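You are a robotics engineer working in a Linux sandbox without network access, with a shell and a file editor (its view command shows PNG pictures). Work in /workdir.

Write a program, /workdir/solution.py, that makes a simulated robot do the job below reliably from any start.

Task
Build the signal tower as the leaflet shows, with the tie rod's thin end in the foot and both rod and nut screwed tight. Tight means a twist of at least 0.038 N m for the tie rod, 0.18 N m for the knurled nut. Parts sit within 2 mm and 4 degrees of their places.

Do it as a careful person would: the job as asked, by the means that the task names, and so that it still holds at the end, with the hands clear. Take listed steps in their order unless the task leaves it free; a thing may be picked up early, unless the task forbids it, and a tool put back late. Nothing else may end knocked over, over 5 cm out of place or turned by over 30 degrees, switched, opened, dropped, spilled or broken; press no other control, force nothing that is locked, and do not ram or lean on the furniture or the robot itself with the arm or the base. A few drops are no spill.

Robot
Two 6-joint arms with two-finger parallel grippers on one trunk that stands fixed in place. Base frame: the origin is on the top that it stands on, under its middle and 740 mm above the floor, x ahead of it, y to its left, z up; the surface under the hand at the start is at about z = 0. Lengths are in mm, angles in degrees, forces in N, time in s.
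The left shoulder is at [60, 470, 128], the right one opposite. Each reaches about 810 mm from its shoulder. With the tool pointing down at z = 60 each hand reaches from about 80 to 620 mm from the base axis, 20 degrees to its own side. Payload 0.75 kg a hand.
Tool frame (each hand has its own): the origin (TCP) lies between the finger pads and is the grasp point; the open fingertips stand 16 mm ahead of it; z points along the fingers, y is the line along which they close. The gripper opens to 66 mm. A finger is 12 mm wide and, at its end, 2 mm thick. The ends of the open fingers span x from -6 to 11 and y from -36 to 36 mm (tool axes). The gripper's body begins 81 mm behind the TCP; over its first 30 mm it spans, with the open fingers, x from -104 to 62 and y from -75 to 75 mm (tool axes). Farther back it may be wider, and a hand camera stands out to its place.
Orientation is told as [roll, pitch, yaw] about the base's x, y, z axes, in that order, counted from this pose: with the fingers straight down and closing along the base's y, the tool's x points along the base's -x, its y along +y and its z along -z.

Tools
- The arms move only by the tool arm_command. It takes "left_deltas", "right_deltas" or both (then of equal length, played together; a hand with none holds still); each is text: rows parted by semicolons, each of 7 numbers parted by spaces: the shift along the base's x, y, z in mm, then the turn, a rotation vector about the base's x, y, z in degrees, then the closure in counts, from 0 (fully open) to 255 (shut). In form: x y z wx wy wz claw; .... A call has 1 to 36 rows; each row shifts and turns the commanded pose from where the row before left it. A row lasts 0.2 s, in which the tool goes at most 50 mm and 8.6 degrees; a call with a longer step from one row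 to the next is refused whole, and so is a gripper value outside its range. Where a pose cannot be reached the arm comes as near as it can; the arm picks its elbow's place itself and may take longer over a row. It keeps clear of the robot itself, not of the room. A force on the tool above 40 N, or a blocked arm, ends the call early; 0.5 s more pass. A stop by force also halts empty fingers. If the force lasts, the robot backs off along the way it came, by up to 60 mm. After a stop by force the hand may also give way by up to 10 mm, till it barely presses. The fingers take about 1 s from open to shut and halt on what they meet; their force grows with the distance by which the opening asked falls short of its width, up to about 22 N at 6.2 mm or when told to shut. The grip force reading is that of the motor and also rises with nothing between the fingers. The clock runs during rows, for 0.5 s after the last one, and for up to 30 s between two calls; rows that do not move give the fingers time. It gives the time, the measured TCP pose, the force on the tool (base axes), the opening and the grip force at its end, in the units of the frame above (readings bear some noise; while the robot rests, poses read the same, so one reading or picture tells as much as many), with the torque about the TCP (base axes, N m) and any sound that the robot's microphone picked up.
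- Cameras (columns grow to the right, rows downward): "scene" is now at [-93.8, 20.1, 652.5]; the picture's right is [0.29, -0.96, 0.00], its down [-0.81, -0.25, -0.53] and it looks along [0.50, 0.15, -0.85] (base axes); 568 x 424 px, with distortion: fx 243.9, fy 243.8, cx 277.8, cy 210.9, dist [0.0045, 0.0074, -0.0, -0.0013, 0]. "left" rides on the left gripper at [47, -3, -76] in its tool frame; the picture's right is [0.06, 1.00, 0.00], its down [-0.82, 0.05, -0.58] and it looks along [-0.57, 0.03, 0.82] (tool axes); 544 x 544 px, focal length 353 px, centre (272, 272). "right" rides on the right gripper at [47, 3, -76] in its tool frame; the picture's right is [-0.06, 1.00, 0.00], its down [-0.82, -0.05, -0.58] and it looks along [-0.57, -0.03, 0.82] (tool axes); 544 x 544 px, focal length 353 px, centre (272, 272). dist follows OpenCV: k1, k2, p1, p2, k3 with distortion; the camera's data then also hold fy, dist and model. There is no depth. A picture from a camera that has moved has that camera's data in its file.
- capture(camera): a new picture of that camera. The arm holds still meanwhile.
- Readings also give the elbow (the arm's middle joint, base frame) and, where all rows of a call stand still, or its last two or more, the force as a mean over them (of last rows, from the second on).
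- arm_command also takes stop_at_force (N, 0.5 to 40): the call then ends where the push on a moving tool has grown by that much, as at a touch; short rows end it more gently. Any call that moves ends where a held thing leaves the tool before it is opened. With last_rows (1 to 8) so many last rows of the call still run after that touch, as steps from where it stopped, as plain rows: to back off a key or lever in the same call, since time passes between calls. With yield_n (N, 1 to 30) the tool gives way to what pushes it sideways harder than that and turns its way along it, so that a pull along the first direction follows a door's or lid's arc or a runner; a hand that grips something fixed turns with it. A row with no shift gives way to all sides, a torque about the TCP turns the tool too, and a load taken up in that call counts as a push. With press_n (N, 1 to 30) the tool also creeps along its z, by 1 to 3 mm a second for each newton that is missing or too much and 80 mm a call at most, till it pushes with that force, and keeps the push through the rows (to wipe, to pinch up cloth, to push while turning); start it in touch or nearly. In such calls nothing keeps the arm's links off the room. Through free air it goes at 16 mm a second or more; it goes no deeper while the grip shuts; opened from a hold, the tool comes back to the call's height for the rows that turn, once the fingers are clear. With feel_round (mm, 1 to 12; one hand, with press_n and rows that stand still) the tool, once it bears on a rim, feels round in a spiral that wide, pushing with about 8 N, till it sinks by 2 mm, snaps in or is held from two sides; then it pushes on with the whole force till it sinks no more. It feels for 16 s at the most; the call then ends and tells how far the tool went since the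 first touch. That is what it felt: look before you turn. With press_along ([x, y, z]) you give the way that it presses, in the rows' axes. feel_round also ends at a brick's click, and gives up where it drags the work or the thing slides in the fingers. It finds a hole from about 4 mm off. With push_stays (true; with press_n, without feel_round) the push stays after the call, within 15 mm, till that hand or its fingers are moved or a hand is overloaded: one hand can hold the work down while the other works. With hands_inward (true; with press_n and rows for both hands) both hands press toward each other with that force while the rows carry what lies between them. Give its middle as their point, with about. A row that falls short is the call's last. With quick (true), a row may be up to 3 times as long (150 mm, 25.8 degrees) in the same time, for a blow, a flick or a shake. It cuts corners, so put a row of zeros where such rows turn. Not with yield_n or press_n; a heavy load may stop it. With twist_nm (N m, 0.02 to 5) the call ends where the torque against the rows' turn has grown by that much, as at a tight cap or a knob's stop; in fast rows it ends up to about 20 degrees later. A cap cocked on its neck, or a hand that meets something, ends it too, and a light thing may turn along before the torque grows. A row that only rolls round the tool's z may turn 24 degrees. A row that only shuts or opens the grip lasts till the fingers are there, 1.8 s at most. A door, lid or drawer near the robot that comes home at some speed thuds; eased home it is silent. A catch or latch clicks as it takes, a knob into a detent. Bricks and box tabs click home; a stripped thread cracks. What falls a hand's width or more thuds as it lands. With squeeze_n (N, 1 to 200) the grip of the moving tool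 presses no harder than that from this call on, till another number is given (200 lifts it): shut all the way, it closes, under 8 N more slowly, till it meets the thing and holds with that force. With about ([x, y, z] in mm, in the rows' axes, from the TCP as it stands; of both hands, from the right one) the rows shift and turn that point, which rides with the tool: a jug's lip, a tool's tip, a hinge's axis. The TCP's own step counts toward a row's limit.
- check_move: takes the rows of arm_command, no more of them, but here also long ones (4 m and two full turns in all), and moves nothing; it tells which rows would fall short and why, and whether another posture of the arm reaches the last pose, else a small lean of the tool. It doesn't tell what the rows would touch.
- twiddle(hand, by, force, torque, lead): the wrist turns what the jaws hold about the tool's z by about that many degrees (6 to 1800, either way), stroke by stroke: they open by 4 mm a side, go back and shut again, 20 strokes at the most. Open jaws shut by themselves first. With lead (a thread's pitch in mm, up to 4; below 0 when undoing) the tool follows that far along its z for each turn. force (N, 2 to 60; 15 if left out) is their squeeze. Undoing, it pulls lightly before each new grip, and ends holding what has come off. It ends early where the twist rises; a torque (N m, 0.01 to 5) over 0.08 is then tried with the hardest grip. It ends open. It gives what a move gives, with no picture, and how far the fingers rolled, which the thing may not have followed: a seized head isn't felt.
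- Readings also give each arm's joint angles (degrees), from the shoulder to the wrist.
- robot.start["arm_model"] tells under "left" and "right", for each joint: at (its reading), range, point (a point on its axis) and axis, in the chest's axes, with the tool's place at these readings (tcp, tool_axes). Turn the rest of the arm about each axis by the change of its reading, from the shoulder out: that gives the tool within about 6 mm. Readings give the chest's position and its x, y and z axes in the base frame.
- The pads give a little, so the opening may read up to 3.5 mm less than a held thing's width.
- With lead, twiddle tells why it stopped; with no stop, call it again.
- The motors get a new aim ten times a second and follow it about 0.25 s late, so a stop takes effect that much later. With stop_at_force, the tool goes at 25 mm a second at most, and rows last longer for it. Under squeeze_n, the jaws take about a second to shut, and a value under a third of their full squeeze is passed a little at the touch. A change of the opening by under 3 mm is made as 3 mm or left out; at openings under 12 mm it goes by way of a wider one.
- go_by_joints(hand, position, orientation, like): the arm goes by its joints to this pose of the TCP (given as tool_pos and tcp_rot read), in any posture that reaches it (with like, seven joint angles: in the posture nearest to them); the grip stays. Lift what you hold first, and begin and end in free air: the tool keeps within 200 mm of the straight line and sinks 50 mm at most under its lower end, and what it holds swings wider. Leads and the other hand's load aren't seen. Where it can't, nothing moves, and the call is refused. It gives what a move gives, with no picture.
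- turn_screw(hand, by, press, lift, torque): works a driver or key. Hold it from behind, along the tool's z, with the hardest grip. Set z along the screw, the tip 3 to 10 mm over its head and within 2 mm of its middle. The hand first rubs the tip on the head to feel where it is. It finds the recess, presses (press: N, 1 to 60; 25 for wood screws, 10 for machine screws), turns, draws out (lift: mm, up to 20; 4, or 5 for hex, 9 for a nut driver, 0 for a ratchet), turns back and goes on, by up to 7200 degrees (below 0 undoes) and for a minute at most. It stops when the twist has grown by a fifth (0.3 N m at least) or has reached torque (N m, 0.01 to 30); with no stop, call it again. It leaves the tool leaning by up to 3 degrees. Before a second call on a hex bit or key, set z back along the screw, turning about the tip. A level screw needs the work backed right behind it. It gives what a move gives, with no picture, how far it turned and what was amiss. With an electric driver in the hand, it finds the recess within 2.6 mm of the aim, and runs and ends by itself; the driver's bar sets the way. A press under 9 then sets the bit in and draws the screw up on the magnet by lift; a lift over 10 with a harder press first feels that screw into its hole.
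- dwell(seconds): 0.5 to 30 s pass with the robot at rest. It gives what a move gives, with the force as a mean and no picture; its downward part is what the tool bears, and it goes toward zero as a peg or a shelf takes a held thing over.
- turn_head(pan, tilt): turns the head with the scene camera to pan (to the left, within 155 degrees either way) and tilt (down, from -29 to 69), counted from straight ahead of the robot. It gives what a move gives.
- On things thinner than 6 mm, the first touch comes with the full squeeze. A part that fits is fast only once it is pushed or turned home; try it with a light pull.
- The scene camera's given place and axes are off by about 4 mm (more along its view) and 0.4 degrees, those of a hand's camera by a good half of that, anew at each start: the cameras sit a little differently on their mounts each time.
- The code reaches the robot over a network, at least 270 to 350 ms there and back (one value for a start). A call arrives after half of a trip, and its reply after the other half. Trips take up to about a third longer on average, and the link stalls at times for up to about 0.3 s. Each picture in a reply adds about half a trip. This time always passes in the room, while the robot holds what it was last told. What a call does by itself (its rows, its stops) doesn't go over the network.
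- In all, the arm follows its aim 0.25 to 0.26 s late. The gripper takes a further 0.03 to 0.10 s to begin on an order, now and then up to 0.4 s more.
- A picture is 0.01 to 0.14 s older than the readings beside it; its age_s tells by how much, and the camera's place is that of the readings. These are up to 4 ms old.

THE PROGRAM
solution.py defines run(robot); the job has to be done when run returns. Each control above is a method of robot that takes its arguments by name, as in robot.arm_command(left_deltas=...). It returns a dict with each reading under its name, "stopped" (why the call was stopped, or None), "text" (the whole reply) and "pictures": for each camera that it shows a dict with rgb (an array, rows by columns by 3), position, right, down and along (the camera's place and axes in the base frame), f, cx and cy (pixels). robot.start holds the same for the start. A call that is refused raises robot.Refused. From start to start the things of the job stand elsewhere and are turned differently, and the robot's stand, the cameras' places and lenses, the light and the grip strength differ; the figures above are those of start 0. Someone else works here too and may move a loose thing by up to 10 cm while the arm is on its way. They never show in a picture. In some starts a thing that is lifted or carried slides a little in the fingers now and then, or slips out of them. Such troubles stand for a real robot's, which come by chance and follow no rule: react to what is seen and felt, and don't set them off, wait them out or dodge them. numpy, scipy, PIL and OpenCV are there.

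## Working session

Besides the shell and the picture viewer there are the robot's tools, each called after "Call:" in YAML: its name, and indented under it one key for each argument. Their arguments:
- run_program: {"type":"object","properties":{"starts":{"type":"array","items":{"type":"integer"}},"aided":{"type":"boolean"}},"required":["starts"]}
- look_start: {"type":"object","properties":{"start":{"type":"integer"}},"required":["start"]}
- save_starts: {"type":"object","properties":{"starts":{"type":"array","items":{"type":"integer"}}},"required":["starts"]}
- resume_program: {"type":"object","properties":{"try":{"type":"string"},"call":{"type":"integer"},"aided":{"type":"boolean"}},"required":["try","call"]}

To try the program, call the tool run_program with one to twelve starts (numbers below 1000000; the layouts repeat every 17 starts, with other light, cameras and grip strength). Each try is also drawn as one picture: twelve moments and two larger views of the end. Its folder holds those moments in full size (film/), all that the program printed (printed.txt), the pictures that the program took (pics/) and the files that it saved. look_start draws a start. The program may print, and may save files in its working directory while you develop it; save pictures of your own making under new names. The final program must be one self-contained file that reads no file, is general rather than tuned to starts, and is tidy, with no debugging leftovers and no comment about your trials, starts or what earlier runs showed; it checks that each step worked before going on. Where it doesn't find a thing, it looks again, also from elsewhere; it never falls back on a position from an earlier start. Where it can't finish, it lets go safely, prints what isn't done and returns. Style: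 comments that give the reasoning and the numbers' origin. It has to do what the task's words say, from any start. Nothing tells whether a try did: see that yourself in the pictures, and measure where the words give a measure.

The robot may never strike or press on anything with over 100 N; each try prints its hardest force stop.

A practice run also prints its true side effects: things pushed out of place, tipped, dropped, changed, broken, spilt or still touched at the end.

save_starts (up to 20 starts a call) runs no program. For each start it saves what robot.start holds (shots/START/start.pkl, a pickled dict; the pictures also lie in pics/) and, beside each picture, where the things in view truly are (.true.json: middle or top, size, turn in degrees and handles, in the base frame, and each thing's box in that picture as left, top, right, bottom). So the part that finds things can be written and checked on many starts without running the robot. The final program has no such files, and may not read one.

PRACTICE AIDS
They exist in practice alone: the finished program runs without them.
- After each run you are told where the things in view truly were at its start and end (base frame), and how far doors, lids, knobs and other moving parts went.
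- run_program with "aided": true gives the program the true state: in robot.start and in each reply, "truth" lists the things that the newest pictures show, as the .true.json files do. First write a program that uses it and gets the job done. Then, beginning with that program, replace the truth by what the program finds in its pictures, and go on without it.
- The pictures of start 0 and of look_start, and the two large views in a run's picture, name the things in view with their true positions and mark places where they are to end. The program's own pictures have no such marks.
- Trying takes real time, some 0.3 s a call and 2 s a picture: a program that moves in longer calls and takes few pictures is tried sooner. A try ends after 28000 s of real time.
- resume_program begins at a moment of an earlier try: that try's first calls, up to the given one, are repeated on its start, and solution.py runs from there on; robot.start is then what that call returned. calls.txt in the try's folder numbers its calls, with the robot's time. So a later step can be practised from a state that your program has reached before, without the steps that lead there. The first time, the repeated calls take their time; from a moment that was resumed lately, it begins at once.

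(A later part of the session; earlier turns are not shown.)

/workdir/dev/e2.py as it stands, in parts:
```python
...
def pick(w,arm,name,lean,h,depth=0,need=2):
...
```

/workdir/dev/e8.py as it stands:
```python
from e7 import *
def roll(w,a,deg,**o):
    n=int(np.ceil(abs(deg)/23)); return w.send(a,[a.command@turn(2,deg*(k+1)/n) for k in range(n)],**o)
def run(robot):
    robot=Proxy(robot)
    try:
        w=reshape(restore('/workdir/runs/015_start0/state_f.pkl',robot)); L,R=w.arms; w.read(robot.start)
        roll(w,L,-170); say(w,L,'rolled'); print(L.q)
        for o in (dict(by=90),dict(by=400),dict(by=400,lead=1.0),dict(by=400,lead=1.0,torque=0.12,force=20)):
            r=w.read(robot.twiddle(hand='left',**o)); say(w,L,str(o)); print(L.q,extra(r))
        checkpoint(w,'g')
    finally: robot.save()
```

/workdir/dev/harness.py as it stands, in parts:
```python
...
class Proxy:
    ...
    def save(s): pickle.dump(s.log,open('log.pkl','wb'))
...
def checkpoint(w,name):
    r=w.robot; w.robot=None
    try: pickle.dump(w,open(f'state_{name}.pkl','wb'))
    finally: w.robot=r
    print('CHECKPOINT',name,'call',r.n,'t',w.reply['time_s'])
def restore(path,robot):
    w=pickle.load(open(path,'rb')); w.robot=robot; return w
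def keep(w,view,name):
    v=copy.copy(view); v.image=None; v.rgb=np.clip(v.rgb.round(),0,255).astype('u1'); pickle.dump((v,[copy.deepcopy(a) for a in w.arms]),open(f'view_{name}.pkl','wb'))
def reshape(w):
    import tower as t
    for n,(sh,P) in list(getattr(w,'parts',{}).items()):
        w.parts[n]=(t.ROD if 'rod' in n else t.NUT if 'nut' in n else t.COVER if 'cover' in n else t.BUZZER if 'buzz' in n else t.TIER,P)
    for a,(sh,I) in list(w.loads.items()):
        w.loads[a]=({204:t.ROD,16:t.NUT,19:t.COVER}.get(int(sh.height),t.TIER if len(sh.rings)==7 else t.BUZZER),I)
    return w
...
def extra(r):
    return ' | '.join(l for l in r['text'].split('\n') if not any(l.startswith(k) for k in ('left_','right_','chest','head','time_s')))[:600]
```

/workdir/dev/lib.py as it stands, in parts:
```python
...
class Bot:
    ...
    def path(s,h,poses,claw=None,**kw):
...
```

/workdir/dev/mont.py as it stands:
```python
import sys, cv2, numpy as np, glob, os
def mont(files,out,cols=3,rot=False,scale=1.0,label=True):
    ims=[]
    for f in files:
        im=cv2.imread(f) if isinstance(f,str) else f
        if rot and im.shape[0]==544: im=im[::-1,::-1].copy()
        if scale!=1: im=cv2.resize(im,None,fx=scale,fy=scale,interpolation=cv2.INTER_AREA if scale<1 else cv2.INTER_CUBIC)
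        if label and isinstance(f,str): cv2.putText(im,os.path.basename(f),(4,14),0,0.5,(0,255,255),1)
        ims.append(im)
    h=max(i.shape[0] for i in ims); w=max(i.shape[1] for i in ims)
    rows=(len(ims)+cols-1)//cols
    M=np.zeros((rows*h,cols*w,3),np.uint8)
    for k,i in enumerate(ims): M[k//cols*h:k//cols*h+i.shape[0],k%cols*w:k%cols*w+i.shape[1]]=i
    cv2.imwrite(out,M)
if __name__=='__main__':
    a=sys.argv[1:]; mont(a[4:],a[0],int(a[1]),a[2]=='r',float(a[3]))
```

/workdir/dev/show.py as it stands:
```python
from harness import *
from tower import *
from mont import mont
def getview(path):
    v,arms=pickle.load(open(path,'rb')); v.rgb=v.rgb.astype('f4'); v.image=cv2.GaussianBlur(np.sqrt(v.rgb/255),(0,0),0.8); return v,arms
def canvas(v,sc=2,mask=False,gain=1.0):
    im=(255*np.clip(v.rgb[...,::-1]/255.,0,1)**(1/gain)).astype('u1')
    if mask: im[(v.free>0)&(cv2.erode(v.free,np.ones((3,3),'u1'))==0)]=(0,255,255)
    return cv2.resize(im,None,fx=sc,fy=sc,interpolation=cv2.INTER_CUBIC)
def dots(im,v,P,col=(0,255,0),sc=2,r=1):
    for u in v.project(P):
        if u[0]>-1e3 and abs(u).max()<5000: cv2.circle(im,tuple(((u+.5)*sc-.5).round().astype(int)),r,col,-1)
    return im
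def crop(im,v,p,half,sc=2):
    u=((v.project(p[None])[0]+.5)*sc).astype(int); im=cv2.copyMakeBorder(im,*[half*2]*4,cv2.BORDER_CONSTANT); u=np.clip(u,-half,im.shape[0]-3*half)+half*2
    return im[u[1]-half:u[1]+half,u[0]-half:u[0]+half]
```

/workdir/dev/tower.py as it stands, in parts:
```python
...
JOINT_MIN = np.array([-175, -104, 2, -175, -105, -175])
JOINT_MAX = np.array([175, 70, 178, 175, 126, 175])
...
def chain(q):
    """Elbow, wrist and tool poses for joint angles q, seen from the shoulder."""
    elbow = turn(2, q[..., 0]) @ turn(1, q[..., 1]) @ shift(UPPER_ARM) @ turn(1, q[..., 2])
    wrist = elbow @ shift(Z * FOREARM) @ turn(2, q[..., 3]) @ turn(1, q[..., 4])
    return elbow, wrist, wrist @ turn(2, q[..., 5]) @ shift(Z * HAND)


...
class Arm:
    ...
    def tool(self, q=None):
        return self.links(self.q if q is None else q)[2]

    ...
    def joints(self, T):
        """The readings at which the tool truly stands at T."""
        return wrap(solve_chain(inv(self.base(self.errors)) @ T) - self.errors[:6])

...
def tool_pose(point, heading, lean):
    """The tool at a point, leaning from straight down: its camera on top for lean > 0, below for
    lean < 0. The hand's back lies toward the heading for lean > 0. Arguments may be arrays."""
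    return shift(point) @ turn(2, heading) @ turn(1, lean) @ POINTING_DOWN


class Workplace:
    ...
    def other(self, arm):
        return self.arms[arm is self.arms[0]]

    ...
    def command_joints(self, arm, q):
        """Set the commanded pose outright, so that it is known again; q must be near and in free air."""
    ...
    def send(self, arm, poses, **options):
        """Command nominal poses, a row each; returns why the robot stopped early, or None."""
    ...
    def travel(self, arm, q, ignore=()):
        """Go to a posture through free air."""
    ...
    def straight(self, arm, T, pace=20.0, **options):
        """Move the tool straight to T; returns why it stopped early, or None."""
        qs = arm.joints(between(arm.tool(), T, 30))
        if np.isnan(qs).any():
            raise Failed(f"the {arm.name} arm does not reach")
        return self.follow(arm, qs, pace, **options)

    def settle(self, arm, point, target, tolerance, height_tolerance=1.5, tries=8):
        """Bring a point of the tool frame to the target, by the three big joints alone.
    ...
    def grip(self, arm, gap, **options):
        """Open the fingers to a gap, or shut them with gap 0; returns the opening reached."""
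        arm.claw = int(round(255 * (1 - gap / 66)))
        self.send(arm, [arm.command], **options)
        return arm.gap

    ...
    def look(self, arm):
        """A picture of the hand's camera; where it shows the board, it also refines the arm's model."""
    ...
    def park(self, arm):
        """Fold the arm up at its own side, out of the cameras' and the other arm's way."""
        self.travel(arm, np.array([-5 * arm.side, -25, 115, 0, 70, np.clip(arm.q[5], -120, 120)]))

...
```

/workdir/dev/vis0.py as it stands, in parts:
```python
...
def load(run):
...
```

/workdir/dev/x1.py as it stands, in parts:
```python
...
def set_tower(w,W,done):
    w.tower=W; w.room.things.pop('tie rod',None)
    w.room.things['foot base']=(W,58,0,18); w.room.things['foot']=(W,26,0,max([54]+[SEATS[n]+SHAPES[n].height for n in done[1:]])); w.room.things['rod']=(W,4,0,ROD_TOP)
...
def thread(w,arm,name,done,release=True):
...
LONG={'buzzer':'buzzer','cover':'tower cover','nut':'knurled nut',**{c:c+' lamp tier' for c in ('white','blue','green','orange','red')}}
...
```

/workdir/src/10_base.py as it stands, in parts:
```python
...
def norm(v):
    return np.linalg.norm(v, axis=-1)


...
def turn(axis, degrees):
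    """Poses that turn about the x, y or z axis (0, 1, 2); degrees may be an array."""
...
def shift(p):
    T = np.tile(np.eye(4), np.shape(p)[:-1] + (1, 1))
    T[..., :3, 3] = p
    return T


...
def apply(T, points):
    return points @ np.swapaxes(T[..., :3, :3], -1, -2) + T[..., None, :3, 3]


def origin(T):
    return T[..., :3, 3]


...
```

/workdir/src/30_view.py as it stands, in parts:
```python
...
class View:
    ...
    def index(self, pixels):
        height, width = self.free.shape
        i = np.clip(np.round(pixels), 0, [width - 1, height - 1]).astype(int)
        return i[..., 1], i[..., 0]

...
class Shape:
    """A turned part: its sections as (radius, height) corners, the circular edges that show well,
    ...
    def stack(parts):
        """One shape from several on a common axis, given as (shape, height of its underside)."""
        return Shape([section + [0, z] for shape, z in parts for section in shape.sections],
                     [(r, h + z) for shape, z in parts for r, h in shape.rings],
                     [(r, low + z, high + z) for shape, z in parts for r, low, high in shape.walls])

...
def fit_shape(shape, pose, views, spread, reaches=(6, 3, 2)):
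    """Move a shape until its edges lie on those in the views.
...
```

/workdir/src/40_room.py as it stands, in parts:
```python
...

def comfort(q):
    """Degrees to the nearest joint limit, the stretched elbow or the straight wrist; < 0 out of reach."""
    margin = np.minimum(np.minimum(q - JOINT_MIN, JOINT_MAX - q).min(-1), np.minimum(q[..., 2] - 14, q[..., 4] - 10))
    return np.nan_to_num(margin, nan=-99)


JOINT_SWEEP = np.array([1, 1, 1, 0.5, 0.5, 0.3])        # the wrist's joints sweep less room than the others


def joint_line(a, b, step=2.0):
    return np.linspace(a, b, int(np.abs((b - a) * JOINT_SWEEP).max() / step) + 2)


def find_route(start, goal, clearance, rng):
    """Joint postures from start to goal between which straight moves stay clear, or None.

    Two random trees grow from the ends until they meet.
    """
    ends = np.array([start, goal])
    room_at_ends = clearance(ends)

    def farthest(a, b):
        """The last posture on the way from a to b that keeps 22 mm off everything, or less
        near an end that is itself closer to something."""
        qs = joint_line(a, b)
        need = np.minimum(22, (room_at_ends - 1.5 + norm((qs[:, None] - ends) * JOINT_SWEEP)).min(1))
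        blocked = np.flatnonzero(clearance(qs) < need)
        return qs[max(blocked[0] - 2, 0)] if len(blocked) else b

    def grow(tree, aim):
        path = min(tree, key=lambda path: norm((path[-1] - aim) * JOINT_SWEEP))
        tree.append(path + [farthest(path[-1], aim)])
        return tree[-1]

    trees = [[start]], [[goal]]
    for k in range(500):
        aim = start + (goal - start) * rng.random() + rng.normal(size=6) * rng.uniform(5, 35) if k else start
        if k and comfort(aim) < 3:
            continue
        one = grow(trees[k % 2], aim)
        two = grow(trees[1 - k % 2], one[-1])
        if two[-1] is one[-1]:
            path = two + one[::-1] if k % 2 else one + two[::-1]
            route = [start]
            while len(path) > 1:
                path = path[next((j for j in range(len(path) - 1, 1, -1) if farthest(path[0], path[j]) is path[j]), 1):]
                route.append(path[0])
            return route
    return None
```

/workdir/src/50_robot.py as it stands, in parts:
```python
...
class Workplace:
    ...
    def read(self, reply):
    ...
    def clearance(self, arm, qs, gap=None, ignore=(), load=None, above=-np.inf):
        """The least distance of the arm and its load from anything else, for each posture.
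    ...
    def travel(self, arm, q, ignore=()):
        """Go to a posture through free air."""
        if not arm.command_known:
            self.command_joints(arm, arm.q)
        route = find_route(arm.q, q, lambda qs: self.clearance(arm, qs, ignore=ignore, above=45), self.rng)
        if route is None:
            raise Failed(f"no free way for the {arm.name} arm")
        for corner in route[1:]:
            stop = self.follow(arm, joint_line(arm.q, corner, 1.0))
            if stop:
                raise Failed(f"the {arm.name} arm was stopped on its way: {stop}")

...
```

View /tmp/m.png

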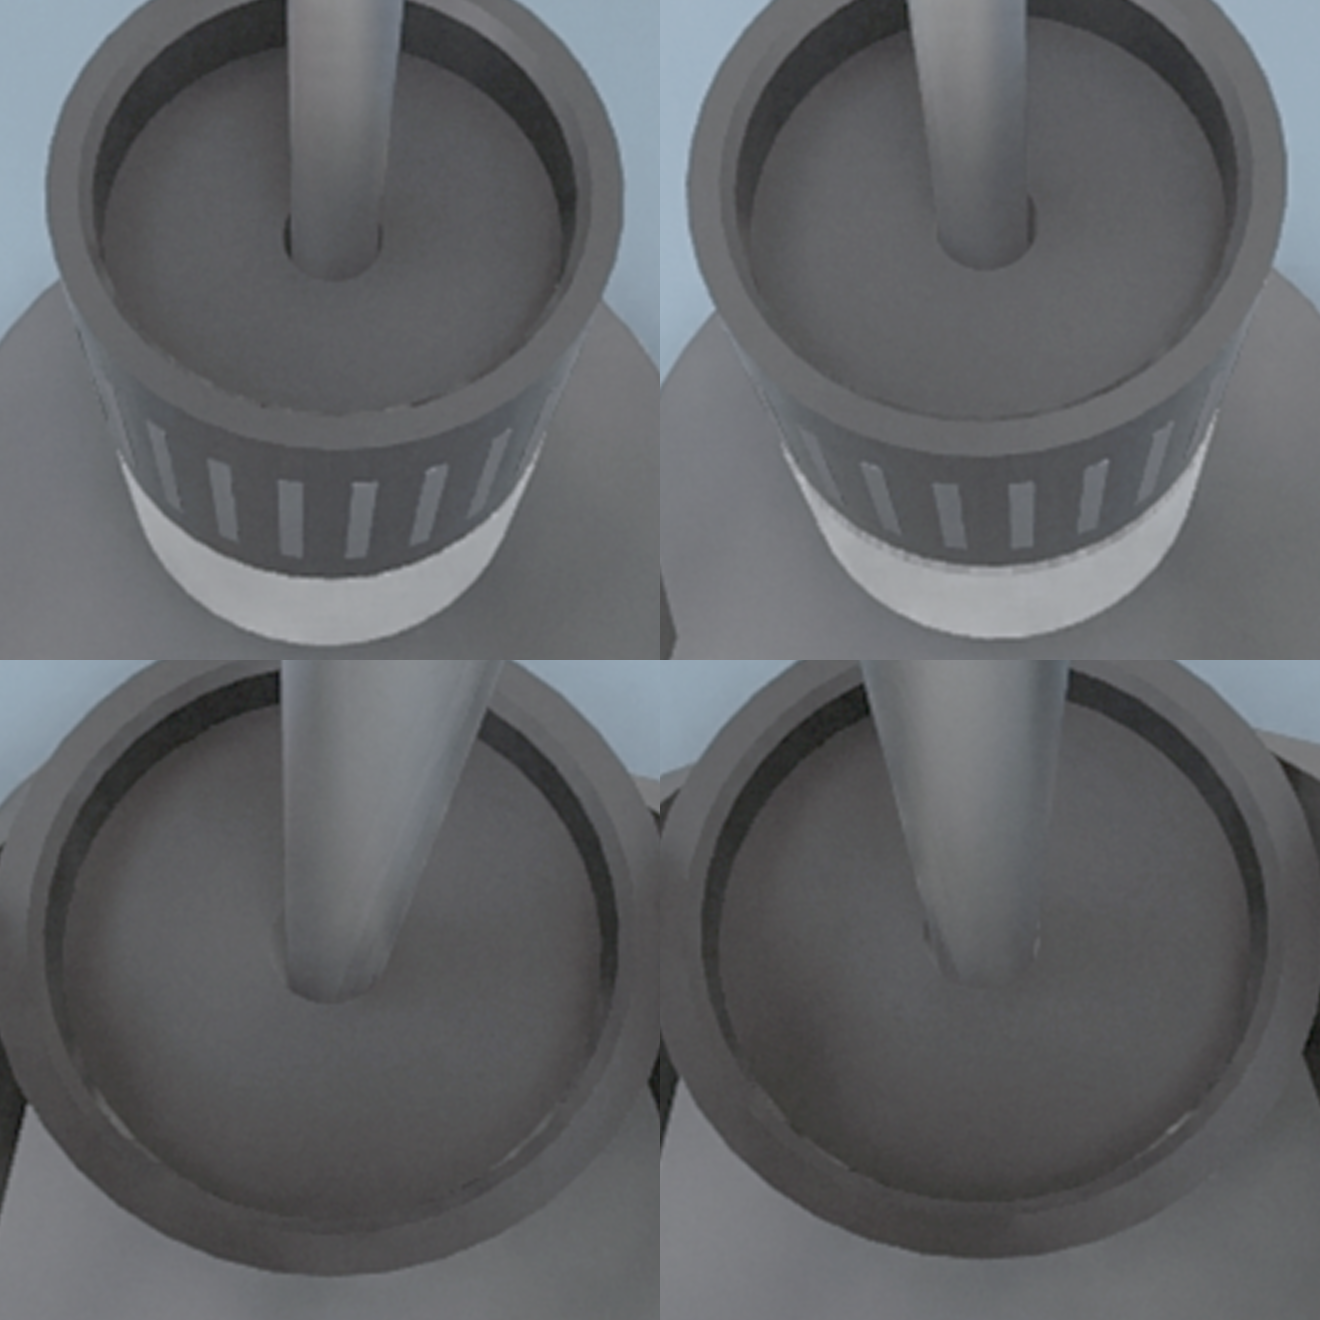

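```bash
cd /workdir/dev; cat > /tmp/a.py <<'E'
import sys; sys.path.insert(0,'/workdir/dev')
from show import *
for run in ('020','021'):
    log=pickle.load(open(f'/workdir/runs/{run}_start0/log.pkl','rb'))
    for i,(n,kw,r) in enumerate(log):
        if n!='capture' and n!='start':
            e=extra(r)
            if len(e)>5: print(run,i,n,e[:300])
    t=log[-1][2].get('truth') or [l[2]['truth'] for l in log if l[2].get('truth')][-1]
    t=t['things'] if isinstance(t,dict) else t
    for i,(n,kw,r) in enumerate(log):
        t=r.get('truth')
        if t and n=='capture':
            t=t['things'] if isinstance(t,dict) else t
            for x in t:
                if x['name'] in('buzzer',): print(i,{k:v for k,v in x.items() if k not in('box','name')})
E
python /tmp/a.py | cut -c1-260 | head -60
```

```text
020 1 arm_command left joints allow a turn about the tool's z of: [260.0, -80.0]
020 2 arm_command left joints allow a turn about the tool's z of: [270.0, -70.0]
020 4 arm_command left joints allow a turn about the tool's z of: [270.0, -70.0]
020 5 arm_command left joints allow a turn about the tool's z of: [270.0, -70.0]
020 6 arm_command right joints allow a turn about the tool's z of: [230.0, -110.0]
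020 7 arm_command right joints allow a turn about the tool's z of: [200.0, -140.0]
020 9 arm_command right joints allow a turn about the tool's z of: [200.0, -140.0]
020 10 arm_command right joints allow a turn about the tool's z of: [200.0, -150.0]
020 11 arm_command right joints allow a turn about the tool's z of: [200.0, -150.0]
020 12 arm_command right joints allow a turn about the tool's z of: [200.0, -140.0]
020 14 arm_command right joints allow a turn about the tool's z of: [300.0, -40.0]
020 16 arm_command right joints allow a turn about the tool's z of: [290.0, -50.0]
020 17 arm_command right joints allow a turn about the tool's z of: [290.0, -50.0]
020 18 arm_command right joints allow a turn about the tool's z of: [290.0, -50.0]
020 19 arm_command right joints allow a turn about the tool's z of: [290.0, -50.0]
020 20 arm_command right joints allow a turn about the tool's z of: [260.0, -80.0]
020 21 arm_command right joints allow a turn about the tool's z of: [260.0, -80.0]
020 23 arm_command right joints allow a turn about the tool's z of: [260.0, -80.0]
020 24 arm_command right joints allow a turn about the tool's z of: [20.0, -90.0]
020 26 arm_command right joints allow a turn about the tool's z of: [250.0, -90.0]
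020 27 arm_command left joints allow a turn about the tool's z of: [270.0, -70.0]
020 28 arm_command left joints allow a turn about the tool's z of: [110.0, -240.0]
020 29 arm_command left joints allow a turn about the tool's z of: [100.0, -240.0]
020 31 arm_command left joints allow a turn about the tool's z of: [100.0, -240.0]
020 32 arm_command left joints allow a turn about the tool's z of: [110.0, -230.0]
020 33 arm_command left joints allow a turn about the tool's z of: [110.0, -230.0]
020 34 arm_command left joints allow a turn about the tool's z of: [100.0, -240.0]
020 36 arm_command left joints allow a turn about the tool's z of: [60.0, -280.0]
020 38 arm_command left joints allow a turn about the tool's z of: [70.0, -270.0]
020 39 arm_command left joints allow a turn about the tool's z of: [70.0, -270.0]
020 40 arm_command left joints allow a turn about the tool's z of: [70.0, -270.0]
020 41 arm_command left joints allow a turn about the tool's z of: [70.0, -270.0]
020 42 arm_command left joints allow a turn about the tool's z of: [90.0, -250.0]
020 43 arm_command left joints allow a turn about the tool's z of: [100.0, -250.0]
020 45 arm_command left joints allow a turn about the tool's z of: [100.0, -250.0]
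020 46 arm_command left joints allow a turn about the tool's z of: [100.0, -240.0]Traceback (most recent call last):
  File "/tmp/a.py", line 9, in <module>
    t=log[-1][2].get('truth') or [l[2]['truth'] for l in log if l[2].get('truth')][-1]
                                 ~~~~~~~~~~~~~~~~~~~~~~~~~~~~~~~~~~~~~~~~~~~~~~~~~^^^^
IndexError: list index out of range
```

```bash
cd /workdir; python - <<'E'
s=open('src/40_room.py').read()
a=s.index('def comfort(q):'); b=s.index('JOINT_SWEEP =')
s=s[:a]+'''def comfort(q):
    """Degrees to the nearest joint limit or singular posture; < 0 out of reach.

    The singular ones are the stretched elbow, the straight wrist and the wrist over the shoulder.
    """
    wrist_out = origin(chain(q * [0, 1, 1, 0, 0, 0])[1])[..., 0]
    singular = np.minimum(np.minimum(q[..., 2] - 14, q[..., 4] - 10), (wrist_out - 70) / 4)
    return np.nan_to_num(np.minimum(np.minimum(q - JOINT_MIN, JOINT_MAX - q).min(-1), singular), nan=-99)


'''+s[b:]
a=s.index('def find_route(')
s=s[:a]+'''def find_route(start, goal, clearance, rng):
    """The corners of a short way from start to goal whose straight legs stay clear, or None.

    It tries up to two corners, drawn at random round the two ends.
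    """
    ends = np.array([start, goal])
    room_at_ends, least_comfort = clearance(ends), min(2, comfort(ends).min() - 1)

    def free(a, b):
        """Whether the leg keeps 22 mm off everything, or less near an end that is itself closer."""
        qs = joint_line(a, b)
        need = np.minimum(22, (room_at_ends - 1.5 + norm((qs[:, None] - ends) * JOINT_SWEEP)).min(1))
        return (comfort(qs) > least_comfort).all() and (clearance(qs) >= need).all()

    def cost(route):
        legs = norm(np.diff(route, axis=0) * JOINT_SWEEP)
        return legs.sum() + 10 * (legs > 0).sum()           # a halt takes as long as some 10 degrees

    if free(start, goal):
        return [goal]
    for spread in (15, 25, 35):
        draws = ends[:, None] + rng.normal(size=(2, 80, 6)) * rng.uniform(3, spread, (2, 80, 1)) * [1, 1, 1, 1, 1, 0]
        outs, ins = ([end] + [q for q in near if free(end, q)] for end, near in zip(ends, draws))
        for route in sorted(([start, a, b, goal] for a in outs for b in ins), key=cost)[:400]:
            if free(route[1], route[2]):
                return [b for a, b in zip(route, route[1:]) if (a != b).any()]
    return None
'''
open('src/40_room.py','w').write(s)
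s=open('src/50_robot.py').read()
s=s.replace("for corner in route[1:]:","for corner in route:")
open('src/50_robot.py','w').write(s)
E
cat dev/build.sh; sh dev/build.sh; cat dev/e9.py | head -40; cat solution.py; sed -n 205,214p runs/021_start0/calls.txt | cut -c1-150
```

```text
#!/bin/bash
cd /workdir; cat src/[0-9]*.py > dev/tower.py
from e8 import *
def lag(a): return a.read_joints(a.command)[5]-a.q[5]
def resync(w,a):
    r=w.reply; T=shift(np.array(r[a.name+'_tool_pos'],float)); T[:3,:3]=Rotation.from_euler('xyz',r[a.name+'_tcp_rot'],degrees=True).as_matrix(); a.command=T@POINTING_DOWN
def run(robot):
    robot=Proxy(robot)
    try:
        w=reshape(restore('/workdir/runs/015_start0/state_f.pkl',robot)); L,R=w.arms; w.read(robot.start)
        w.grip(L,20); total=0
        for k,(tw,deg,step) in enumerate([(.02,300,23),(.02,300,12),(.03,300,23),(.03,300,12),(.04,300,23),(.03,300,23),(.04,300,23),(.03,300,23),(.03,300,23)]+[(t,60,s) for t in (.02,.03,.04,.05) for s in (20,6)]):
            w.follow(L,joint_line(L.q,np.r_[L.joints(w.G)[:5],-150],1)); v=w.look(L); keep(w,v,f'o{k}'); w.grip(L,0); q0=L.q[5]; t0=w.reply['time_s']
            n=int(np.ceil(deg/step)); stop=w.send(L,[L.command@turn(2,deg*(j+1)/n) for j in range(n)],twist_nm=tw); total+=L.q[5]-q0
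            print(f'{k} tw {tw} step {step} turned {L.q[5]-q0:.0f} total {total:.0f} dt {w.reply["time_s"]-t0:.1f}',origin(L.tool()),w.reply['left_moment'][2],stop)
            if stop: resync(w,L)
            w.grip(L,20)
        checkpoint(w,'g')
    finally: robot.save()
import sys; sys.path.insert(0,'/workdir/dev')
from x1 import run
205 449.2 s arm_command
206 450.9 s arm_command
207 451.2 s capture
208 452.8 s arm_command
209 454.5 s arm_command
210 454.8 s capture
211 458.0 s arm_command
212 462.2 s arm_command
213 463.7 s arm_command
214 465.0 s arm_command
```

```bash
cd /workdir/dev; cat > x2.py <<'E'
from x1 import *
def show_truth(w):
    r=[l[2] for l in w.robot.log if l[0]=='capture'][-1]; t=r.get('truth')
    if not t: return
    t=t['things'] if isinstance(t,dict) else t
    f=[x for x in t if 'foot' in x['name']]
    print('   TRUE',[(x['name'][:6],x['centre'],x.get('tilt_deg') or x.get('tilt')) for x in t if f and norm(np.array(x['centre'][:2])-f[0]['centre'][:2])<20])
def run(robot):
    robot=Proxy(robot)
    try:
        w=reshape(restore('/workdir/runs/019_start0/state_g.pkl',robot)); L,R=w.arms; w.read(robot.start); L.command_known=False; R.command_known=False; L.claw=R.claw=0
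        W=shift([210.3,21.3,9]); w.foot=None; done=['rod','buzzer']; set_tower(w,W,done); del w.room.things['buzzer']
        w.command_joints(L,np.array([-5.,-25,115,0,70,0])); print(w.reply['left_joint angles'])
        for name in list(SHAPES)[2:]:
            P=w.parts[LONG[name]][1]; arm=L if P[1,3]>0 else R
            w.park(w.other(arm)); w.grip(arm,66 if name!='nut' else 42)
            pick(w,arm,LONG[name],*{'cover':(40,12,10),'nut':(40,12.5,10)}.get(name,(47,22,0)))
            if name=='nut': checkpoint(w,'h')
            thread(w,arm,name,done); show_truth(w)
        checkpoint(w,'i')
    finally: robot.save()
E
echo "import sys; sys.path.insert(0,'/workdir/dev')
from x2 import run" > ../solution.py; python -c "import x2"; python - <<'E'
import pickle
s=pickle.load(open('/workdir/shots/0/start.pkl','rb')); print(s.keys())
import json; print(json.load(open('/workdir/shots/0/pics/000_scene.true.json')) if 0 else '')
E
ls /workdir/shots/0 /workdir/shots/0/pics; head -c 900 /workdir/shots/0/pics/*scene.true.json
```

```text
dict_keys(['stopped', 'text', 'time_s', 'left_tool_pos', 'left_tcp_rot', 'left_wrist_force', 'left_moment', 'left_finger_gap', 'left_gripper_force', 'left_joint angles', 'left_elbow', 'right_tool_pos', 'right_tcp_rot', 'right_wrist_force', 'right_moment', 'right_finger_gap', 'right_gripper_force', 'right_joint angles', 'right_elbow', 'chest position', 'chest axes', 'head pan, tilt', 'pictures', 'arm_model'])

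/workdir/shots/0:
pics
start.pkl

/workdir/shots/0/pics:
000_left.json
000_left.png
000_left.true.json
000_right.json
000_right.png
000_right.true.json
000_scene.json
000_scene.png
000_scene.true.json
{"time_s": 0.0, "things": [{"name": "buzzer", "centre": [192.0, -181.0, 26.0], "size": [50.0, 50.0, 33.0], "yaw": 104.0, "tilt": 0, "foot_top_z": [9.0, 42.0], "box": [372, 257, 396, 279]}, {"name": "white lamp tier", "centre": [387.0, 143.0, 26.0], "size": [50.0, 50.0, 33.0], "yaw": 0.0, "tilt": 0, "foot_top_z": [9.0, 42.0], "box": [277, 174, 293, 192]}, {"name": "blue lamp tier", "centre": [276.0, -146.0, 26.0], "size": [50.0, 50.0, 33.0], "yaw": -109.0, "tilt": 0, "foot_top_z": [9.0, 42.0], "box": [362, 226, 383, 246]}, {"name": "green lamp tier", "centre": [147.0, 282.0, 26.0], "size": [50.0, 50.0, 33.0], "yaw": 152.0, "tilt": 0, "foot_top_z": [9.0, 42.0], "box": [203, 225, 224, 246]}, {"name": "orange lamp tier", "centre": [321.0, 271.0, 26.0], "size": [50.0, 50.0, 33.0], "yaw": -134.0, "tilt": 0, "foot_top_z": [9.0, 42.0], "box": [232, 180, 249, 198]}, {"name": "red lamp tier", "cen
```

Call:
resume_program:
  try: "runs/021_start0"
  call: 210
  aided: true

```text
start 0: the program ran to its end; ended at 764 s after 174 calls; force stops 0; side effects: none; picture: runs/022_start0/film.png
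truly, at the start (base frame, mm): buzzer middle [192.0, -181.0, 26.0], turned 104.0 degrees; white lamp tier middle [387.0, 143.0, 26.0], turned 0.0 degrees; blue lamp tier middle [276.0, -146.0, 26.0], turned -109.0 degrees; green lamp tier middle [147.0, 282.0, 26.0], turned 152.0 degrees; orange lamp tier middle [321.0, 271.0, 26.0], turned -134.0 degrees; red lamp tier middle [124.0, 196.0, 26.0], turned 111.0 degrees; tower cover middle [158.0, -103.0, 19.0], turned -56.0 degrees; tie rod middle [366.0, -158.0, 25.0], turned 0.0 degrees; knurled nut middle [326.0, -223.0, 17.0], turned 97.0 degrees; signal tower leaflet middle [527.0, 17.0, 133.0], turned -90.0 degrees; tower kit board middle [260.0, 20.0, 13.0], turned -90.0 degrees; tower foot middle [215.0, 20.0, 36.0], turned -90.0 degrees
truly, at the end (base frame, mm): buzzer middle [214.0, 21.0, 73.0], turned -159.0 degrees; white lamp tier middle [214.0, 21.0, 100.0], turned -35.0 degrees; blue lamp tier middle [213.0, 21.0, 127.0], turned -89.0 degrees; green lamp tier middle [214.0, 21.0, 154.0], turned -134.0 degrees; orange lamp tier middle [214.0, 21.0, 181.0], turned -135.0 degrees; red lamp tier middle [214.0, 21.0, 208.0], turned 145.0 degrees; tower cover middle [214.0, 21.0, 228.0], turned -46.0 degrees; tie rod middle [214.0, 21.0, 150.0], turned 83.0 degrees; knurled nut middle [214.0, 21.0, 253.0], turned 134.0 degrees; tower foot middle [214.0, 21.0, 36.0], turned -93.0 degrees; tower kit board middle [260.0, 20.0, 13.0], turned -90.0 degrees; signal tower leaflet middle [527.0, 17.0, 133.0], turned -90.0 degrees
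173 clear 28.68799238418037 [  82.69    9.51   76.89  -30.11   63.08 -138.28]
   held [-0.11 -0.08  0.01 -0.12  0.09 -0.  ] 0.77 [0.04 0.04 0.13 0.48 0.47]
   tower [209.53  21.15   8.48] top [209.15  21.09 251.08] [-0.09 -0.01 57.3 ] 0.87 [0.3  0.3  0.33 0.18 0.18] True
   above [-0.1  -0.06  4.25 -0.09 -0.31]
   settled [-0.1  -0.06  4.25 -0.09 -0.31] 0
   in [ 0.16 -0.22  4.64  0.47 -0.4 ] [-0.6, 6.6, 2.3] None
   low [ 0.3   0.09 -2.8  -0.21 -0.17] [-0.9, 1.2, 1.4] None
   seat [ 1.31  0.68 -1.04  0.06 -0.2 ] [-1.7, 2.2, 5.0] None
   held [ 0.09 -0.02 -0.28 -0.17 -0.38  0.01] 0.74 [0.04 0.04 0.13 0.46 0.49]
   open [ 2.46 -0.54 -4.23 -0.13 -0.24]
   after [209.48  21.12   9.45] [ 0.05 -0.12 57.3 ] 0.79 720.0
   TRUE [('buzzer', [213.0, 21.0, 73.0], 0), ('white ', [214.0, 21.0, 100.0], 0), ('blue l', [213.0, 21.0, 127.0], 0), ('green ', [213.0, 21.0, 154.0], 0), ('orange', [214.0, 21.0, 181.0], 0), ('red la', [214.0, 21.0, 208.0], 0), ('tower ', [214.0, 21.0, 228.0], 0), ('tie ro', [214.0, 21.0, 150.0], 0), ('tower ', [214.0, 21.0, 36.0], 0)]
knurled nut [ 322.33 -222.76    9.06] 0.96 True [ 61.89  -3.56 132.32 -59.61  41.04 -84.18]
 settle [-0.84 -1.08  0.  ] 0
 gap 25.1 21.8
 held [ 0.58 -0.27  0.05  1.06 -4.74  0.03] 0.49056603773584906 [0.08 0.14 0.37 1.19 0.79] 25.1
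CHECKPOINT h call 154 t 734.9
nut az 220.0 comfort 34.71773441193278 clear 17.167935202976977 [  82.85   13.34   69.62  -28.7    71.63 -136.76]
   held [ 1.58  0.34 -1.29  0.51 -5.35  0.06] 0.53 [0.23 0.23 0.37 1.94 1.9 ]
   tower [210.45  20.78   8.57] top [210.61  20.84 251.17] [ 0.04  0.01 57.3 ] 0.64 [0.51 0.51 0.44 0.27 0.27] True
   above [-0.08 -1.3   4.83 -0.09 -0.21]
   settled [ 0.14  0.44  3.43  0.12 -0.09] 8
   in -2 [ 0.08 -0.48  0.01  0.2  -0.15] [0.4, 6.7, 2.9] None
   in -5 [ 1.17  1.64 -2.05  0.83 -0.16] [-0.6, 3.5, 6.0] None
   in -8 [-0.75  1.38 -7.36  0.05 -0.57] [-0.1, 3.7, 8.0] None
   held [ 2.21  0.25  1.29  1.39 -9.69  0.17] 0.68 [0.08 0.12 0.34 0.99 0.66]
   open [ -2.22  -1.22 -10.62  -1.11   0.01]
   after [209.6   20.91   8.35] [ 0.32 -0.07 57.3 ] 0.76 763.2
   TRUE [('buzzer', [214.0, 21.0, 73.0], 0), ('white ', [214.0, 21.0, 100.0], 0), ('blue l', [213.0, 21.0, 127.0], 0), ('green ', [214.0, 21.0, 154.0], 0), ('orange', [214.0, 21.0, 181.0], 0), ('red la', [214.0, 21.0, 208.0], 0), ('tower ', [214.0, 21.0, 228.0], 0), ('tie ro', [214.0, 21.0, 150.0], 0), ('knurle', [214.0, 21.0, 253.0], 0), ('tower ', [214.0, 21.0, 36.0], 0)]
CHECKPOINT i call 174 t 763.2
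```

```bash
cd /workdir; grep -v '^   \(above\|low\)' runs/022_start0/printed.txt | cut -c1-200 | sed -e "s/'//g" | head -75
```

```text
[4.7, -25.3, 0.0, 114.5, 0.1, 70.3, -0.6]
white lamp tier [382.93 143.15   9.03] 0.8104089219330854 False [-61.68  21.91  99.2   52.26  66.41  72.12]
 settle [ 0.04  1.14 -0.66] 0
 gap 47.5 22.0
 held [-0.7  -0.36  0.2  -0.16  0.43  0.  ] 0.7135135135135136 [0.08 0.07 0.09 0.43 0.39] 47.5
white az 165.0 comfort 45.819438261233756 clear 14.068647320941135 [-86.56   9.46  79.44  44.25  80.18 104.57]
   held [ 0.07 -0.08 -0.09 -0.27  0.03  0.  ] 0.77 [0.08 0.07 0.09 0.41 0.38]
   tower [209.93  21.33   9.43] top [210.3   21.34 252.03] [ 0.09  0.   57.3 ] 0.74 [0.17 0.09 0.72 0.06 0.06] True
   settled [ 0.49  0.13  3.48 -0.12 -0.11] 0
   in [-0.77 -0.24 -1.04  0.34  0.05] [-0.6, -1.4, 1.8] None
   seat [ 0.12 -0.46  0.31 -0.16 -0.27] [-1.0, -0.9, 5.0] None
   held [-0.13  0.06  0.03  0.14  0.31 -0.  ] 0.67 [0.1  0.06 0.09 0.4  0.42]
   open [ 1.02  0.5  -2.23  0.01 -0.2 ]
   after [209.83  20.9    9.38] [ 0.27  0.38 57.3 ] 0.76 514.8
   TRUE [(buzzer, [214.0, 22.0, 74.0], 0), (white , [214.0, 22.0, 101.0], 0), (tie ro, [214.0, 21.0, 150.0], 0), (tower , [214.0, 21.0, 36.0], 0)]
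blue lamp tier [ 272.24 -145.81    9.36] 0.9784172661870504 True [ 76.92   2.71 128.43 -71.11  44.73 -70.71]
 settle [ 0.95 -0.46  0.29] 0
 gap 47.9 21.5
 held [-1.61  0.56 -1.03 -0.23  1.11  0.01] 0.820580474934037 [0.05 0.06 0.07 0.35 0.23] 47.9
blue az 215.0 comfort 34.49782713465248 clear 15.258851208536647 [  86.83   10.32   79.18  -45.2    62.92 -119.09]
   held [ 0.05 -0.01 -0.12 -0.06 -0.15  0.  ] 0.78 [0.05 0.06 0.07 0.37 0.24]
   tower [209.98  21.39   9.34] top [209.95  21.4  251.94] [-0.01  0.   57.3 ] 0.74 [0.13 0.1  0.59 0.06 0.06] True
   settled [ 0.51  0.13  1.85  0.22 -0.03] 4
   in [-0.94  0.12 -1.29  0.03 -0.18] [0.2, 1.6, 1.8] None
   seat [ 0.09  0.93 -1.25  0.4  -0.24] [-2.9, -0.9, 5.4] None
   held [ 0.21  0.18 -0.19  0.33  0.01 -0.  ] 0.77 [0.06 0.06 0.08 0.37 0.27]
   open [ 0.16  0.31 -3.54  0.13 -0.21]
   after [209.63  21.68   8.83] [ 0.42 -0.03 57.3 ] 0.81 562.5
   TRUE [(buzzer, [214.0, 22.0, 74.0], 0), (white , [214.0, 22.0, 101.0], 0), (blue l, [215.0, 21.0, 128.0], 0), (tie ro, [214.0, 21.0, 150.0], 0), (tower , [214.0, 21.0, 36.0], 0)]
green lamp tier [143.14 281.85   8.9 ] 1.0 False [-50.61   9.48 118.37 -13.49  99.9  -11.03]
 settle [-0.31 -0.83 -0.25] 0
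 gap 47.1 21.8
 held [ 2.44 -0.68  0.33 -0.67 -0.94  0.  ] 0.7594594594594595 [0.08 0.08 0.09 0.42 0.41] 47.1
green az 40.0 comfort 31.931540473547386 clear 12.861538983095326 [-51.41  17.34  68.54 -49.86  94.07 -92.38]
   held [-0.16  0.24 -0.12  0.72  0.4  -0.04] 0.75 [0.08 0.08 0.1  0.44 0.43]
   tower [210.34  20.91   9.19] top [211.11  20.98 251.79] [ 0.18  0.02 57.3 ] 0.76 [0.14 0.12 0.6  0.06 0.06] True
   settled [-0.25 -0.28  3.17 -0.05  0.13] 0
   in [-0.53 -0.14  0.8   0.03  0.05] [4.6, -5.8, 2.3] None
   seat [-0.07 -0.99  0.05 -0.37  0.02] [1.5, 1.5, 4.4] None
   held [-0.04 -0.04  0.01 -0.08  0.04 -0.  ] 0.59 [0.09 0.09 0.1  0.5  0.46]
   open [-0.28 -0.72 -1.51 -0.33  0.29]
   after [210.31  21.28   9.13] [-0.03 -0.19 57.3 ] 0.81 605.0
   TRUE [(buzzer, [214.0, 22.0, 74.0], 0), (white , [214.0, 21.0, 101.0], 0), (blue l, [213.0, 21.0, 128.0], 0), (green , [213.0, 21.0, 155.0], 0), (tie ro, [214.0, 21.0, 150.0], 0), (tower
orange lamp tier [317.3  271.23   8.92] 0.9962825278810409 True [-14.44  17.55 106.31 -38.82  91.   -41.16]
 settle [ 0.04  0.67 -0.79] 0
 gap 47.1 22.0
 held [ 0.89 -0.33 -0.06  0.76 -1.1  -0.  ] 0.7135135135135136 [0.08 0.07 0.1  0.38 0.39] 47.1
orange az 40.0 comfort 31.801209452598187 clear 26.097971682965166 [-51.12  17.47  68.49 -50.25  94.2  -92.8 ]
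   held [-0.47 -0.1  -0.08 -0.35  1.28 -0.01] 0.67 [0.09 0.07 0.1  0.42 0.45]
   tower [209.73  20.84   9.27] top [209.91  20.1  251.87] [ 0.04 -0.17 57.3 ] 0.9 [0.11 0.09 0.46 0.06 0.07] True
   settled [ 0.15  0.72  3.46  0.04 -0.52] 3
   in [ 1.13 -0.17  1.11  0.1   0.17] [0.2, -2.0, 1.4] None
   seat [ 0.24 -0.15  0.08 -0.43  0.17] [3.1, 0.5, 4.9] None
   held [ 0.34 -0.06  0.07 -0.33 -0.6  -0.  ] 0.57 [0.09 0.08 0.09 0.42 0.43]
   open [-2.19 -0.84 -1.58 -0.33  0.36]
   after [210.31  21.2    9.33] [-0.05  0.01 57.3 ] 0.75 644.5
   TRUE [(buzzer, [214.0, 22.0, 74.0], 0), (white , [214.0, 21.0, 101.0], 0), (blue l, [213.0, 21.0, 128.0], 0), (green , [213.0, 21.0, 155.0], 0), (orange, [213.0, 21.0, 182.0], 0), (tie r
red lamp tier [120.08 195.61   8.7 ] 0.9886792452830189 False [-49.38   8.4  119.47 -38.8   87.39 -38.86]
 settle [ 0.01 -0.28  0.91] 1
 gap 47.5 21.5
 held [ 0.91  0.57  0.17  0.11 -0.39  0.  ] 0.8351351351351352 [0.08 0.07 0.1  0.43 0.42] 47.5
red az 40.0 comfort 31.70580894919368 clear 28.837848197383202 [-51.41  17.61  67.98 -49.34  94.29 -92.97]
   held [ 0.25  0.05  0.04  0.17 -0.7   0.  ] 0.75 [0.09 0.06 0.09 0.41 0.42]
   tower [209.99  20.76   8.75] top [209.93  20.84 251.35] [-0.01  0.02 57.3 ] 0.78 [0.16 0.15 0.42 0.11 0.12] True
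   settled [-0.17  0.25  1.51  0.07  0.09] 1
   in [ 0.07  0.55  9.29 -1.28 -0.68] [6.0, -4.4, 7.0] None
   seat [ 0.42 -0.6  -0.02 -0.14  0.06] [4.0, -0.7, 3.3] None
   held [-0.03 -0.12  0.1  -0.27  0.04 -0.  ] 0.71 [0.09 0.06 0.09 0.37 0.37]
   open [-3.35 -1.79 -1.27 -0.07  0.37]
   after [210.12  21.18   9.03] [-0.04 -0.04 57.3 ] 0.79 682.7
   TRUE [(buzzer, [213.0, 22.0, 73.0], 0), (white , [214.0, 21.0, 100.0], 0), (blue l, [213.0, 21.0, 127.0], 0), (green , [213.0, 21.0, 154.0], 0), (orange, [213.0, 21.0, 181.0], 0), (red l
tower cover [ 154.21 -102.79    8.84] 0.8288770053475936 True [ 93.62   0.17 128.48 -59.33  42.4  -83.25]
 settle [-0.49 -1.    1.28] 0
 gap 49.0 22.2
 held [-0.63  0.97 -0.96  0.51 -0.13 -0.  ] 0.8603603603603603 [0.04 0.04 0.11 0.47 0.45] 49.0
```

View /workdir/runs/022_start0/film.png

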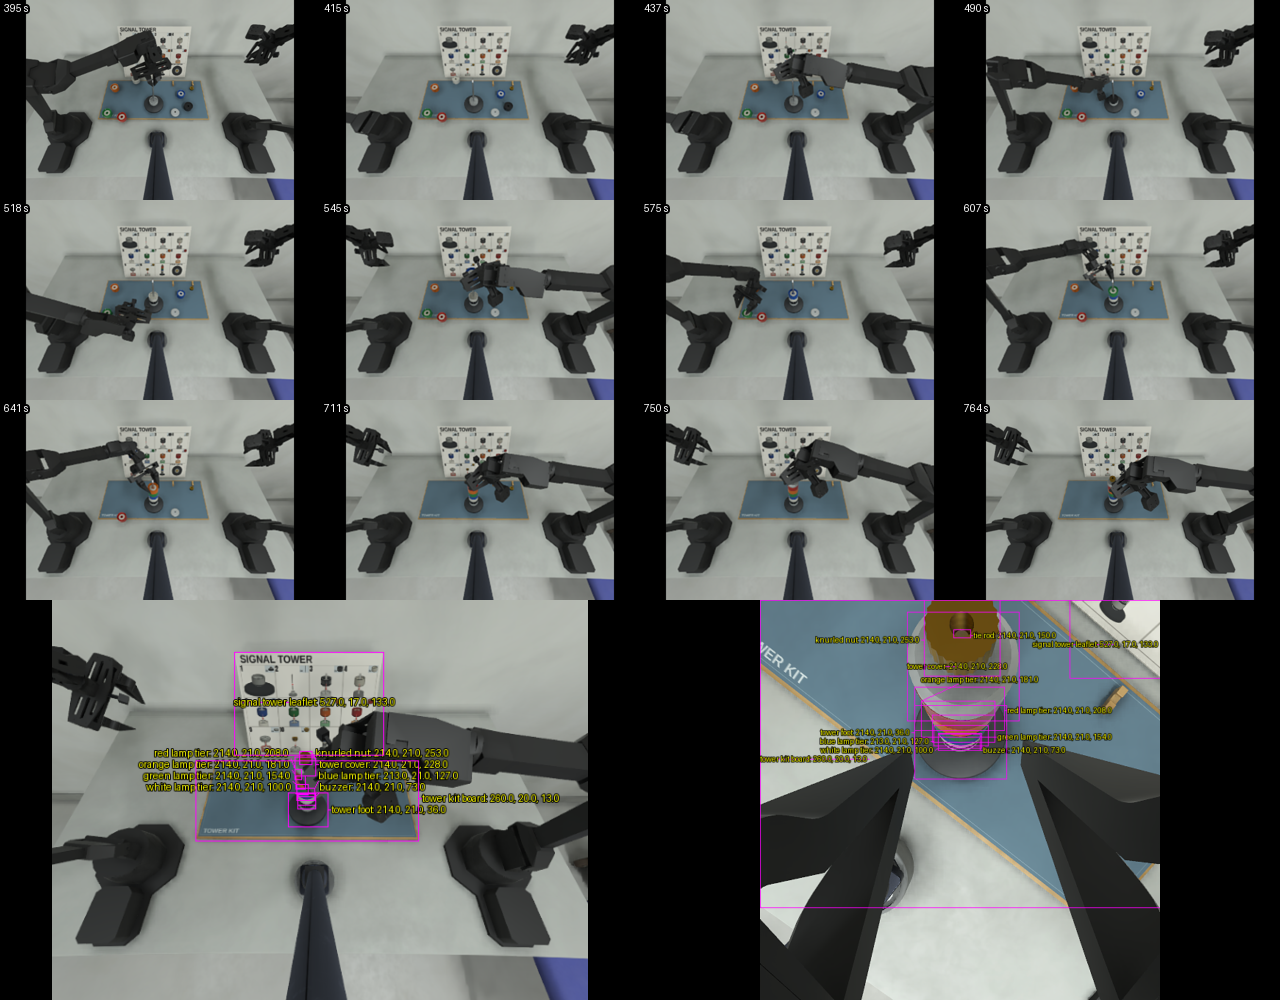

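```bash
cd /workdir/dev; tail -2 ../runs/022_start0/calls.txt; cat e6.py | head -50; cat > x3.py <<'E'
from x2 import *
def tr(w):
    r=[l[2] for l in w.robot.log if l[0]=='capture'][-1]; t=r.get('truth'); t=t['things'] if isinstance(t,dict) else t
    return [(x['name'][-4:],x['centre'],x['yaw']) for x in t if any(k in x['name'] for k in ('nut','foot','cover'))]
def run(robot):
    robot=Proxy(robot)
    try:
        w=reshape(restore('/workdir/runs/022_start0/state_i.pkl',robot)); L,R=w.arms; w.read(robot.start); W=w.tower
        w.room.things['foot']=(W,26,0,252); w.park(R); w.grip(L,40)
        def G(W,h):
            T=tool_pose(apply(W,Z[None]*h)[0],AZ,0); q=L.joints(T); return T[np.nanargmin(np.abs(q[:,5]+150))]
        h=SEATS['nut']+21
        w.travel(L,L.joints(G(W,h+45))); v=w.look(L); keep(w,v,'top')
        W2,s,cov=fit_shape(Shape.stack([(FOOT,0)]+[(SHAPES[n],SEATS[n]+(6.7 if n=='nut' else 0)) for n in SHAPES]),W,[v],[3,3,1,.3]); print('tower',origin(W2),apply(W2,Z[None]*h),s,np.sqrt(np.diag(cov)),bool(v.registered),L.q)
        T=G(W2,h); w.straight(L,T,10); print(w.settle(L,np.zeros(3),origin(T),.8)); w.G=T; checkpoint(w,'j'); total=0; q=L.q.copy()
        for k in range(12):
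            if k: w.send(L,[L.command@turn(2,(-150-L.q[5])*(j+1)/14) for j in range(14)])
            v=w.look(L); keep(w,v,f'n{k}'); print('   ',tr(w)); w.grip(L,0); q0=L.q[5]; t0=w.reply['time_s']; g=L.gap
            stop=w.send(L,[L.command@turn(2,a) for a in np.cumsum([6,6,12]+[23]*12)],twist_nm=.06); total+=L.q[5]-q0
            print(f'{k} gap {g} turned {L.q[5]-q0:.0f} total {total:.0f} dt {w.reply["time_s"]-t0:.1f}',origin(L.tool()),w.reply['left_moment'][2],w.reply['left_wrist_force'],stop)
            if stop: break
            w.grip(L,36)
        v=w.look(L); print('   ',tr(w)); checkpoint(w,'k')
    finally: robot.save()
E
echo "import sys; sys.path.insert(0,'/workdir/dev')
from x3 import run" > ../solution.py; python -c "import x3"
```

```text
383 763.2 s arm_command
384 763.5 s capture
from e5 import *
def run(robot):
    robot=Proxy(robot)
    try:
        w=reshape(restore('/workdir/runs/013_start0/state_e.pkl',robot)); L,R=w.arms; w.read(robot.start)
        hole=origin(w.foot)+Z*47.6; del w.loads[R]; P=shift(hole-Z*2.6)
        T=R.tool(); back=unit(axis_of(T)*[1,1,0]); w.straight(R,shift(-back*60)@T); w.room.put('tie rod',ROD,P)
        w.park(L); w.travel(R,w.viewpoints(R,hole+Z*100,260,10,unit(np.array([0.2,-1,.7])))[0]); v=w.look(R); keep(w,v,'stand')
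        P,sc,cov=fit_shape(ROD,P,[v],[1,1,2,2],(5,3,2)); print('stand',origin(P),axis_of(P)*57.3,sc)
        G=tool_pose(hole+Z*165,AZ,0); w.grip(L,40)
        k=best(w,L,np.stack([G@shift(X*d) for d in (50,25,0)],1),('tie rod','arm'),40,2); G=G[k]
        w.travel(L,L.joints(G@shift(X*50))); print(L.q); v=w.look(L); keep(w,v,'pre'); print(bool(v.registered))
        w.straight(L,G,10); n=robot.n; print('settle',w.settle(L,np.zeros(3),origin(G),0.6,2),robot.n-n,untwist(inv(G)@L.tool())); v=w.look(L); keep(w,v,'at'); print(bool(v.registered))
        w.G=G; say(w,L); checkpoint(w,'f')
        for k in range(3):
            r=w.read(robot.twiddle(hand='left',by=1800,lead=1.0,force=15,torque=0.07)); say(w,L,'twiddle'); print(L.q,extra(r),[k for k in r if not k.startswith(('left','right'))])
            v=w.look(R); keep(w,v,f'tw{k}')
            if r['stopped']: break
        checkpoint(w,'g')
    finally: robot.save()
```

Call:
resume_program:
  try: "runs/022_start0"
  call: 384
  aided: true

```text
start 0: the program crashed; ended at 767 s after 3 calls; force stops 0; side effects: none; picture: runs/023_start0/film.png
truly, at the start (base frame, mm): buzzer middle [192.0, -181.0, 26.0], turned 104.0 degrees; white lamp tier middle [387.0, 143.0, 26.0], turned 0.0 degrees; blue lamp tier middle [276.0, -146.0, 26.0], turned -109.0 degrees; green lamp tier middle [147.0, 282.0, 26.0], turned 152.0 degrees; orange lamp tier middle [321.0, 271.0, 26.0], turned -134.0 degrees; red lamp tier middle [124.0, 196.0, 26.0], turned 111.0 degrees; tower cover middle [158.0, -103.0, 19.0], turned -56.0 degrees; tie rod middle [366.0, -158.0, 25.0], turned 0.0 degrees; knurled nut middle [326.0, -223.0, 17.0], turned 97.0 degrees; signal tower leaflet middle [527.0, 17.0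, 133.0], turned -90.0 degrees; tower kit board middle [260.0, 20.0, 13.0], turned -90.0 degrees; tower foot middle [215.0, 20.0, 36.0], turned -90.0 degrees
truly, at the end (base frame, mm): buzzer middle [214.0, 21.0, 73.0], turned -160.0 degrees; white lamp tier middle [214.0, 21.0, 100.0], turned -35.0 degrees; blue lamp tier middle [214.0, 20.0, 127.0], turned -88.0 degrees; green lamp tier middle [214.0, 20.0, 154.0], turned -134.0 degrees; orange lamp tier middle [214.0, 21.0, 181.0], turned -135.0 degrees; red lamp tier middle [214.0, 21.0, 208.0], turned 145.0 degrees; tower cover middle [214.0, 21.0, 228.0], turned -46.0 degrees; knurled nut middle [214.0, 21.0, 253.0], turned 133.0 degrees
Traceback (most recent call last):
  File "/workdir/dev/x3.py", line 13, in run
    w.travel(L,L.joints(G(W,h+45))); v=w.look(L); keep(w,v,'top')
                        ~^^^^^^^^
  File "/workdir/dev/x3.py", line 11, in G
    T=tool_pose(apply(W,Z[None]*h)[0],AZ,0); q=L.joints(T); return T[np.nanargmin(np.abs(q[:,5]+150))]
                                                                     ~~~~~~~~~~~~^^^^^^^^^^^^^^^^^^^^
ValueError: All-NaN slice encountered
```

```bash
cd /workdir/dev; python - <<'E'
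s=open('x3.py').read()
s=s.replace("""            T=tool_pose(apply(W,Z[None]*h)[0],AZ,0); q=L.joints(T); return T[np.nanargmin(np.abs(q[:,5]+150))]""","""            T=tool_pose(apply(W,Z[None]*h)[0],AZ,0); return T[np.argmax(T[:,:3,0]@(origin(L.nominal_base)-origin(W)))]""")
s=s.replace("w.travel(L,L.joints(G(W,h+45)));","w.travel(L,L.joints(G(W,h+12)@shift(X*50)));")
s=s.replace("T=G(W2,h); w.straight(L,T,10);","T=G(W2,h); w.straight(L,shift(Z*8)@T,10); w.straight(L,T,5);")
s=s.replace("if k: w.send(L,","w.send(L,")
open('x3.py','w').write(s)
E
```

```text
(no output)
```

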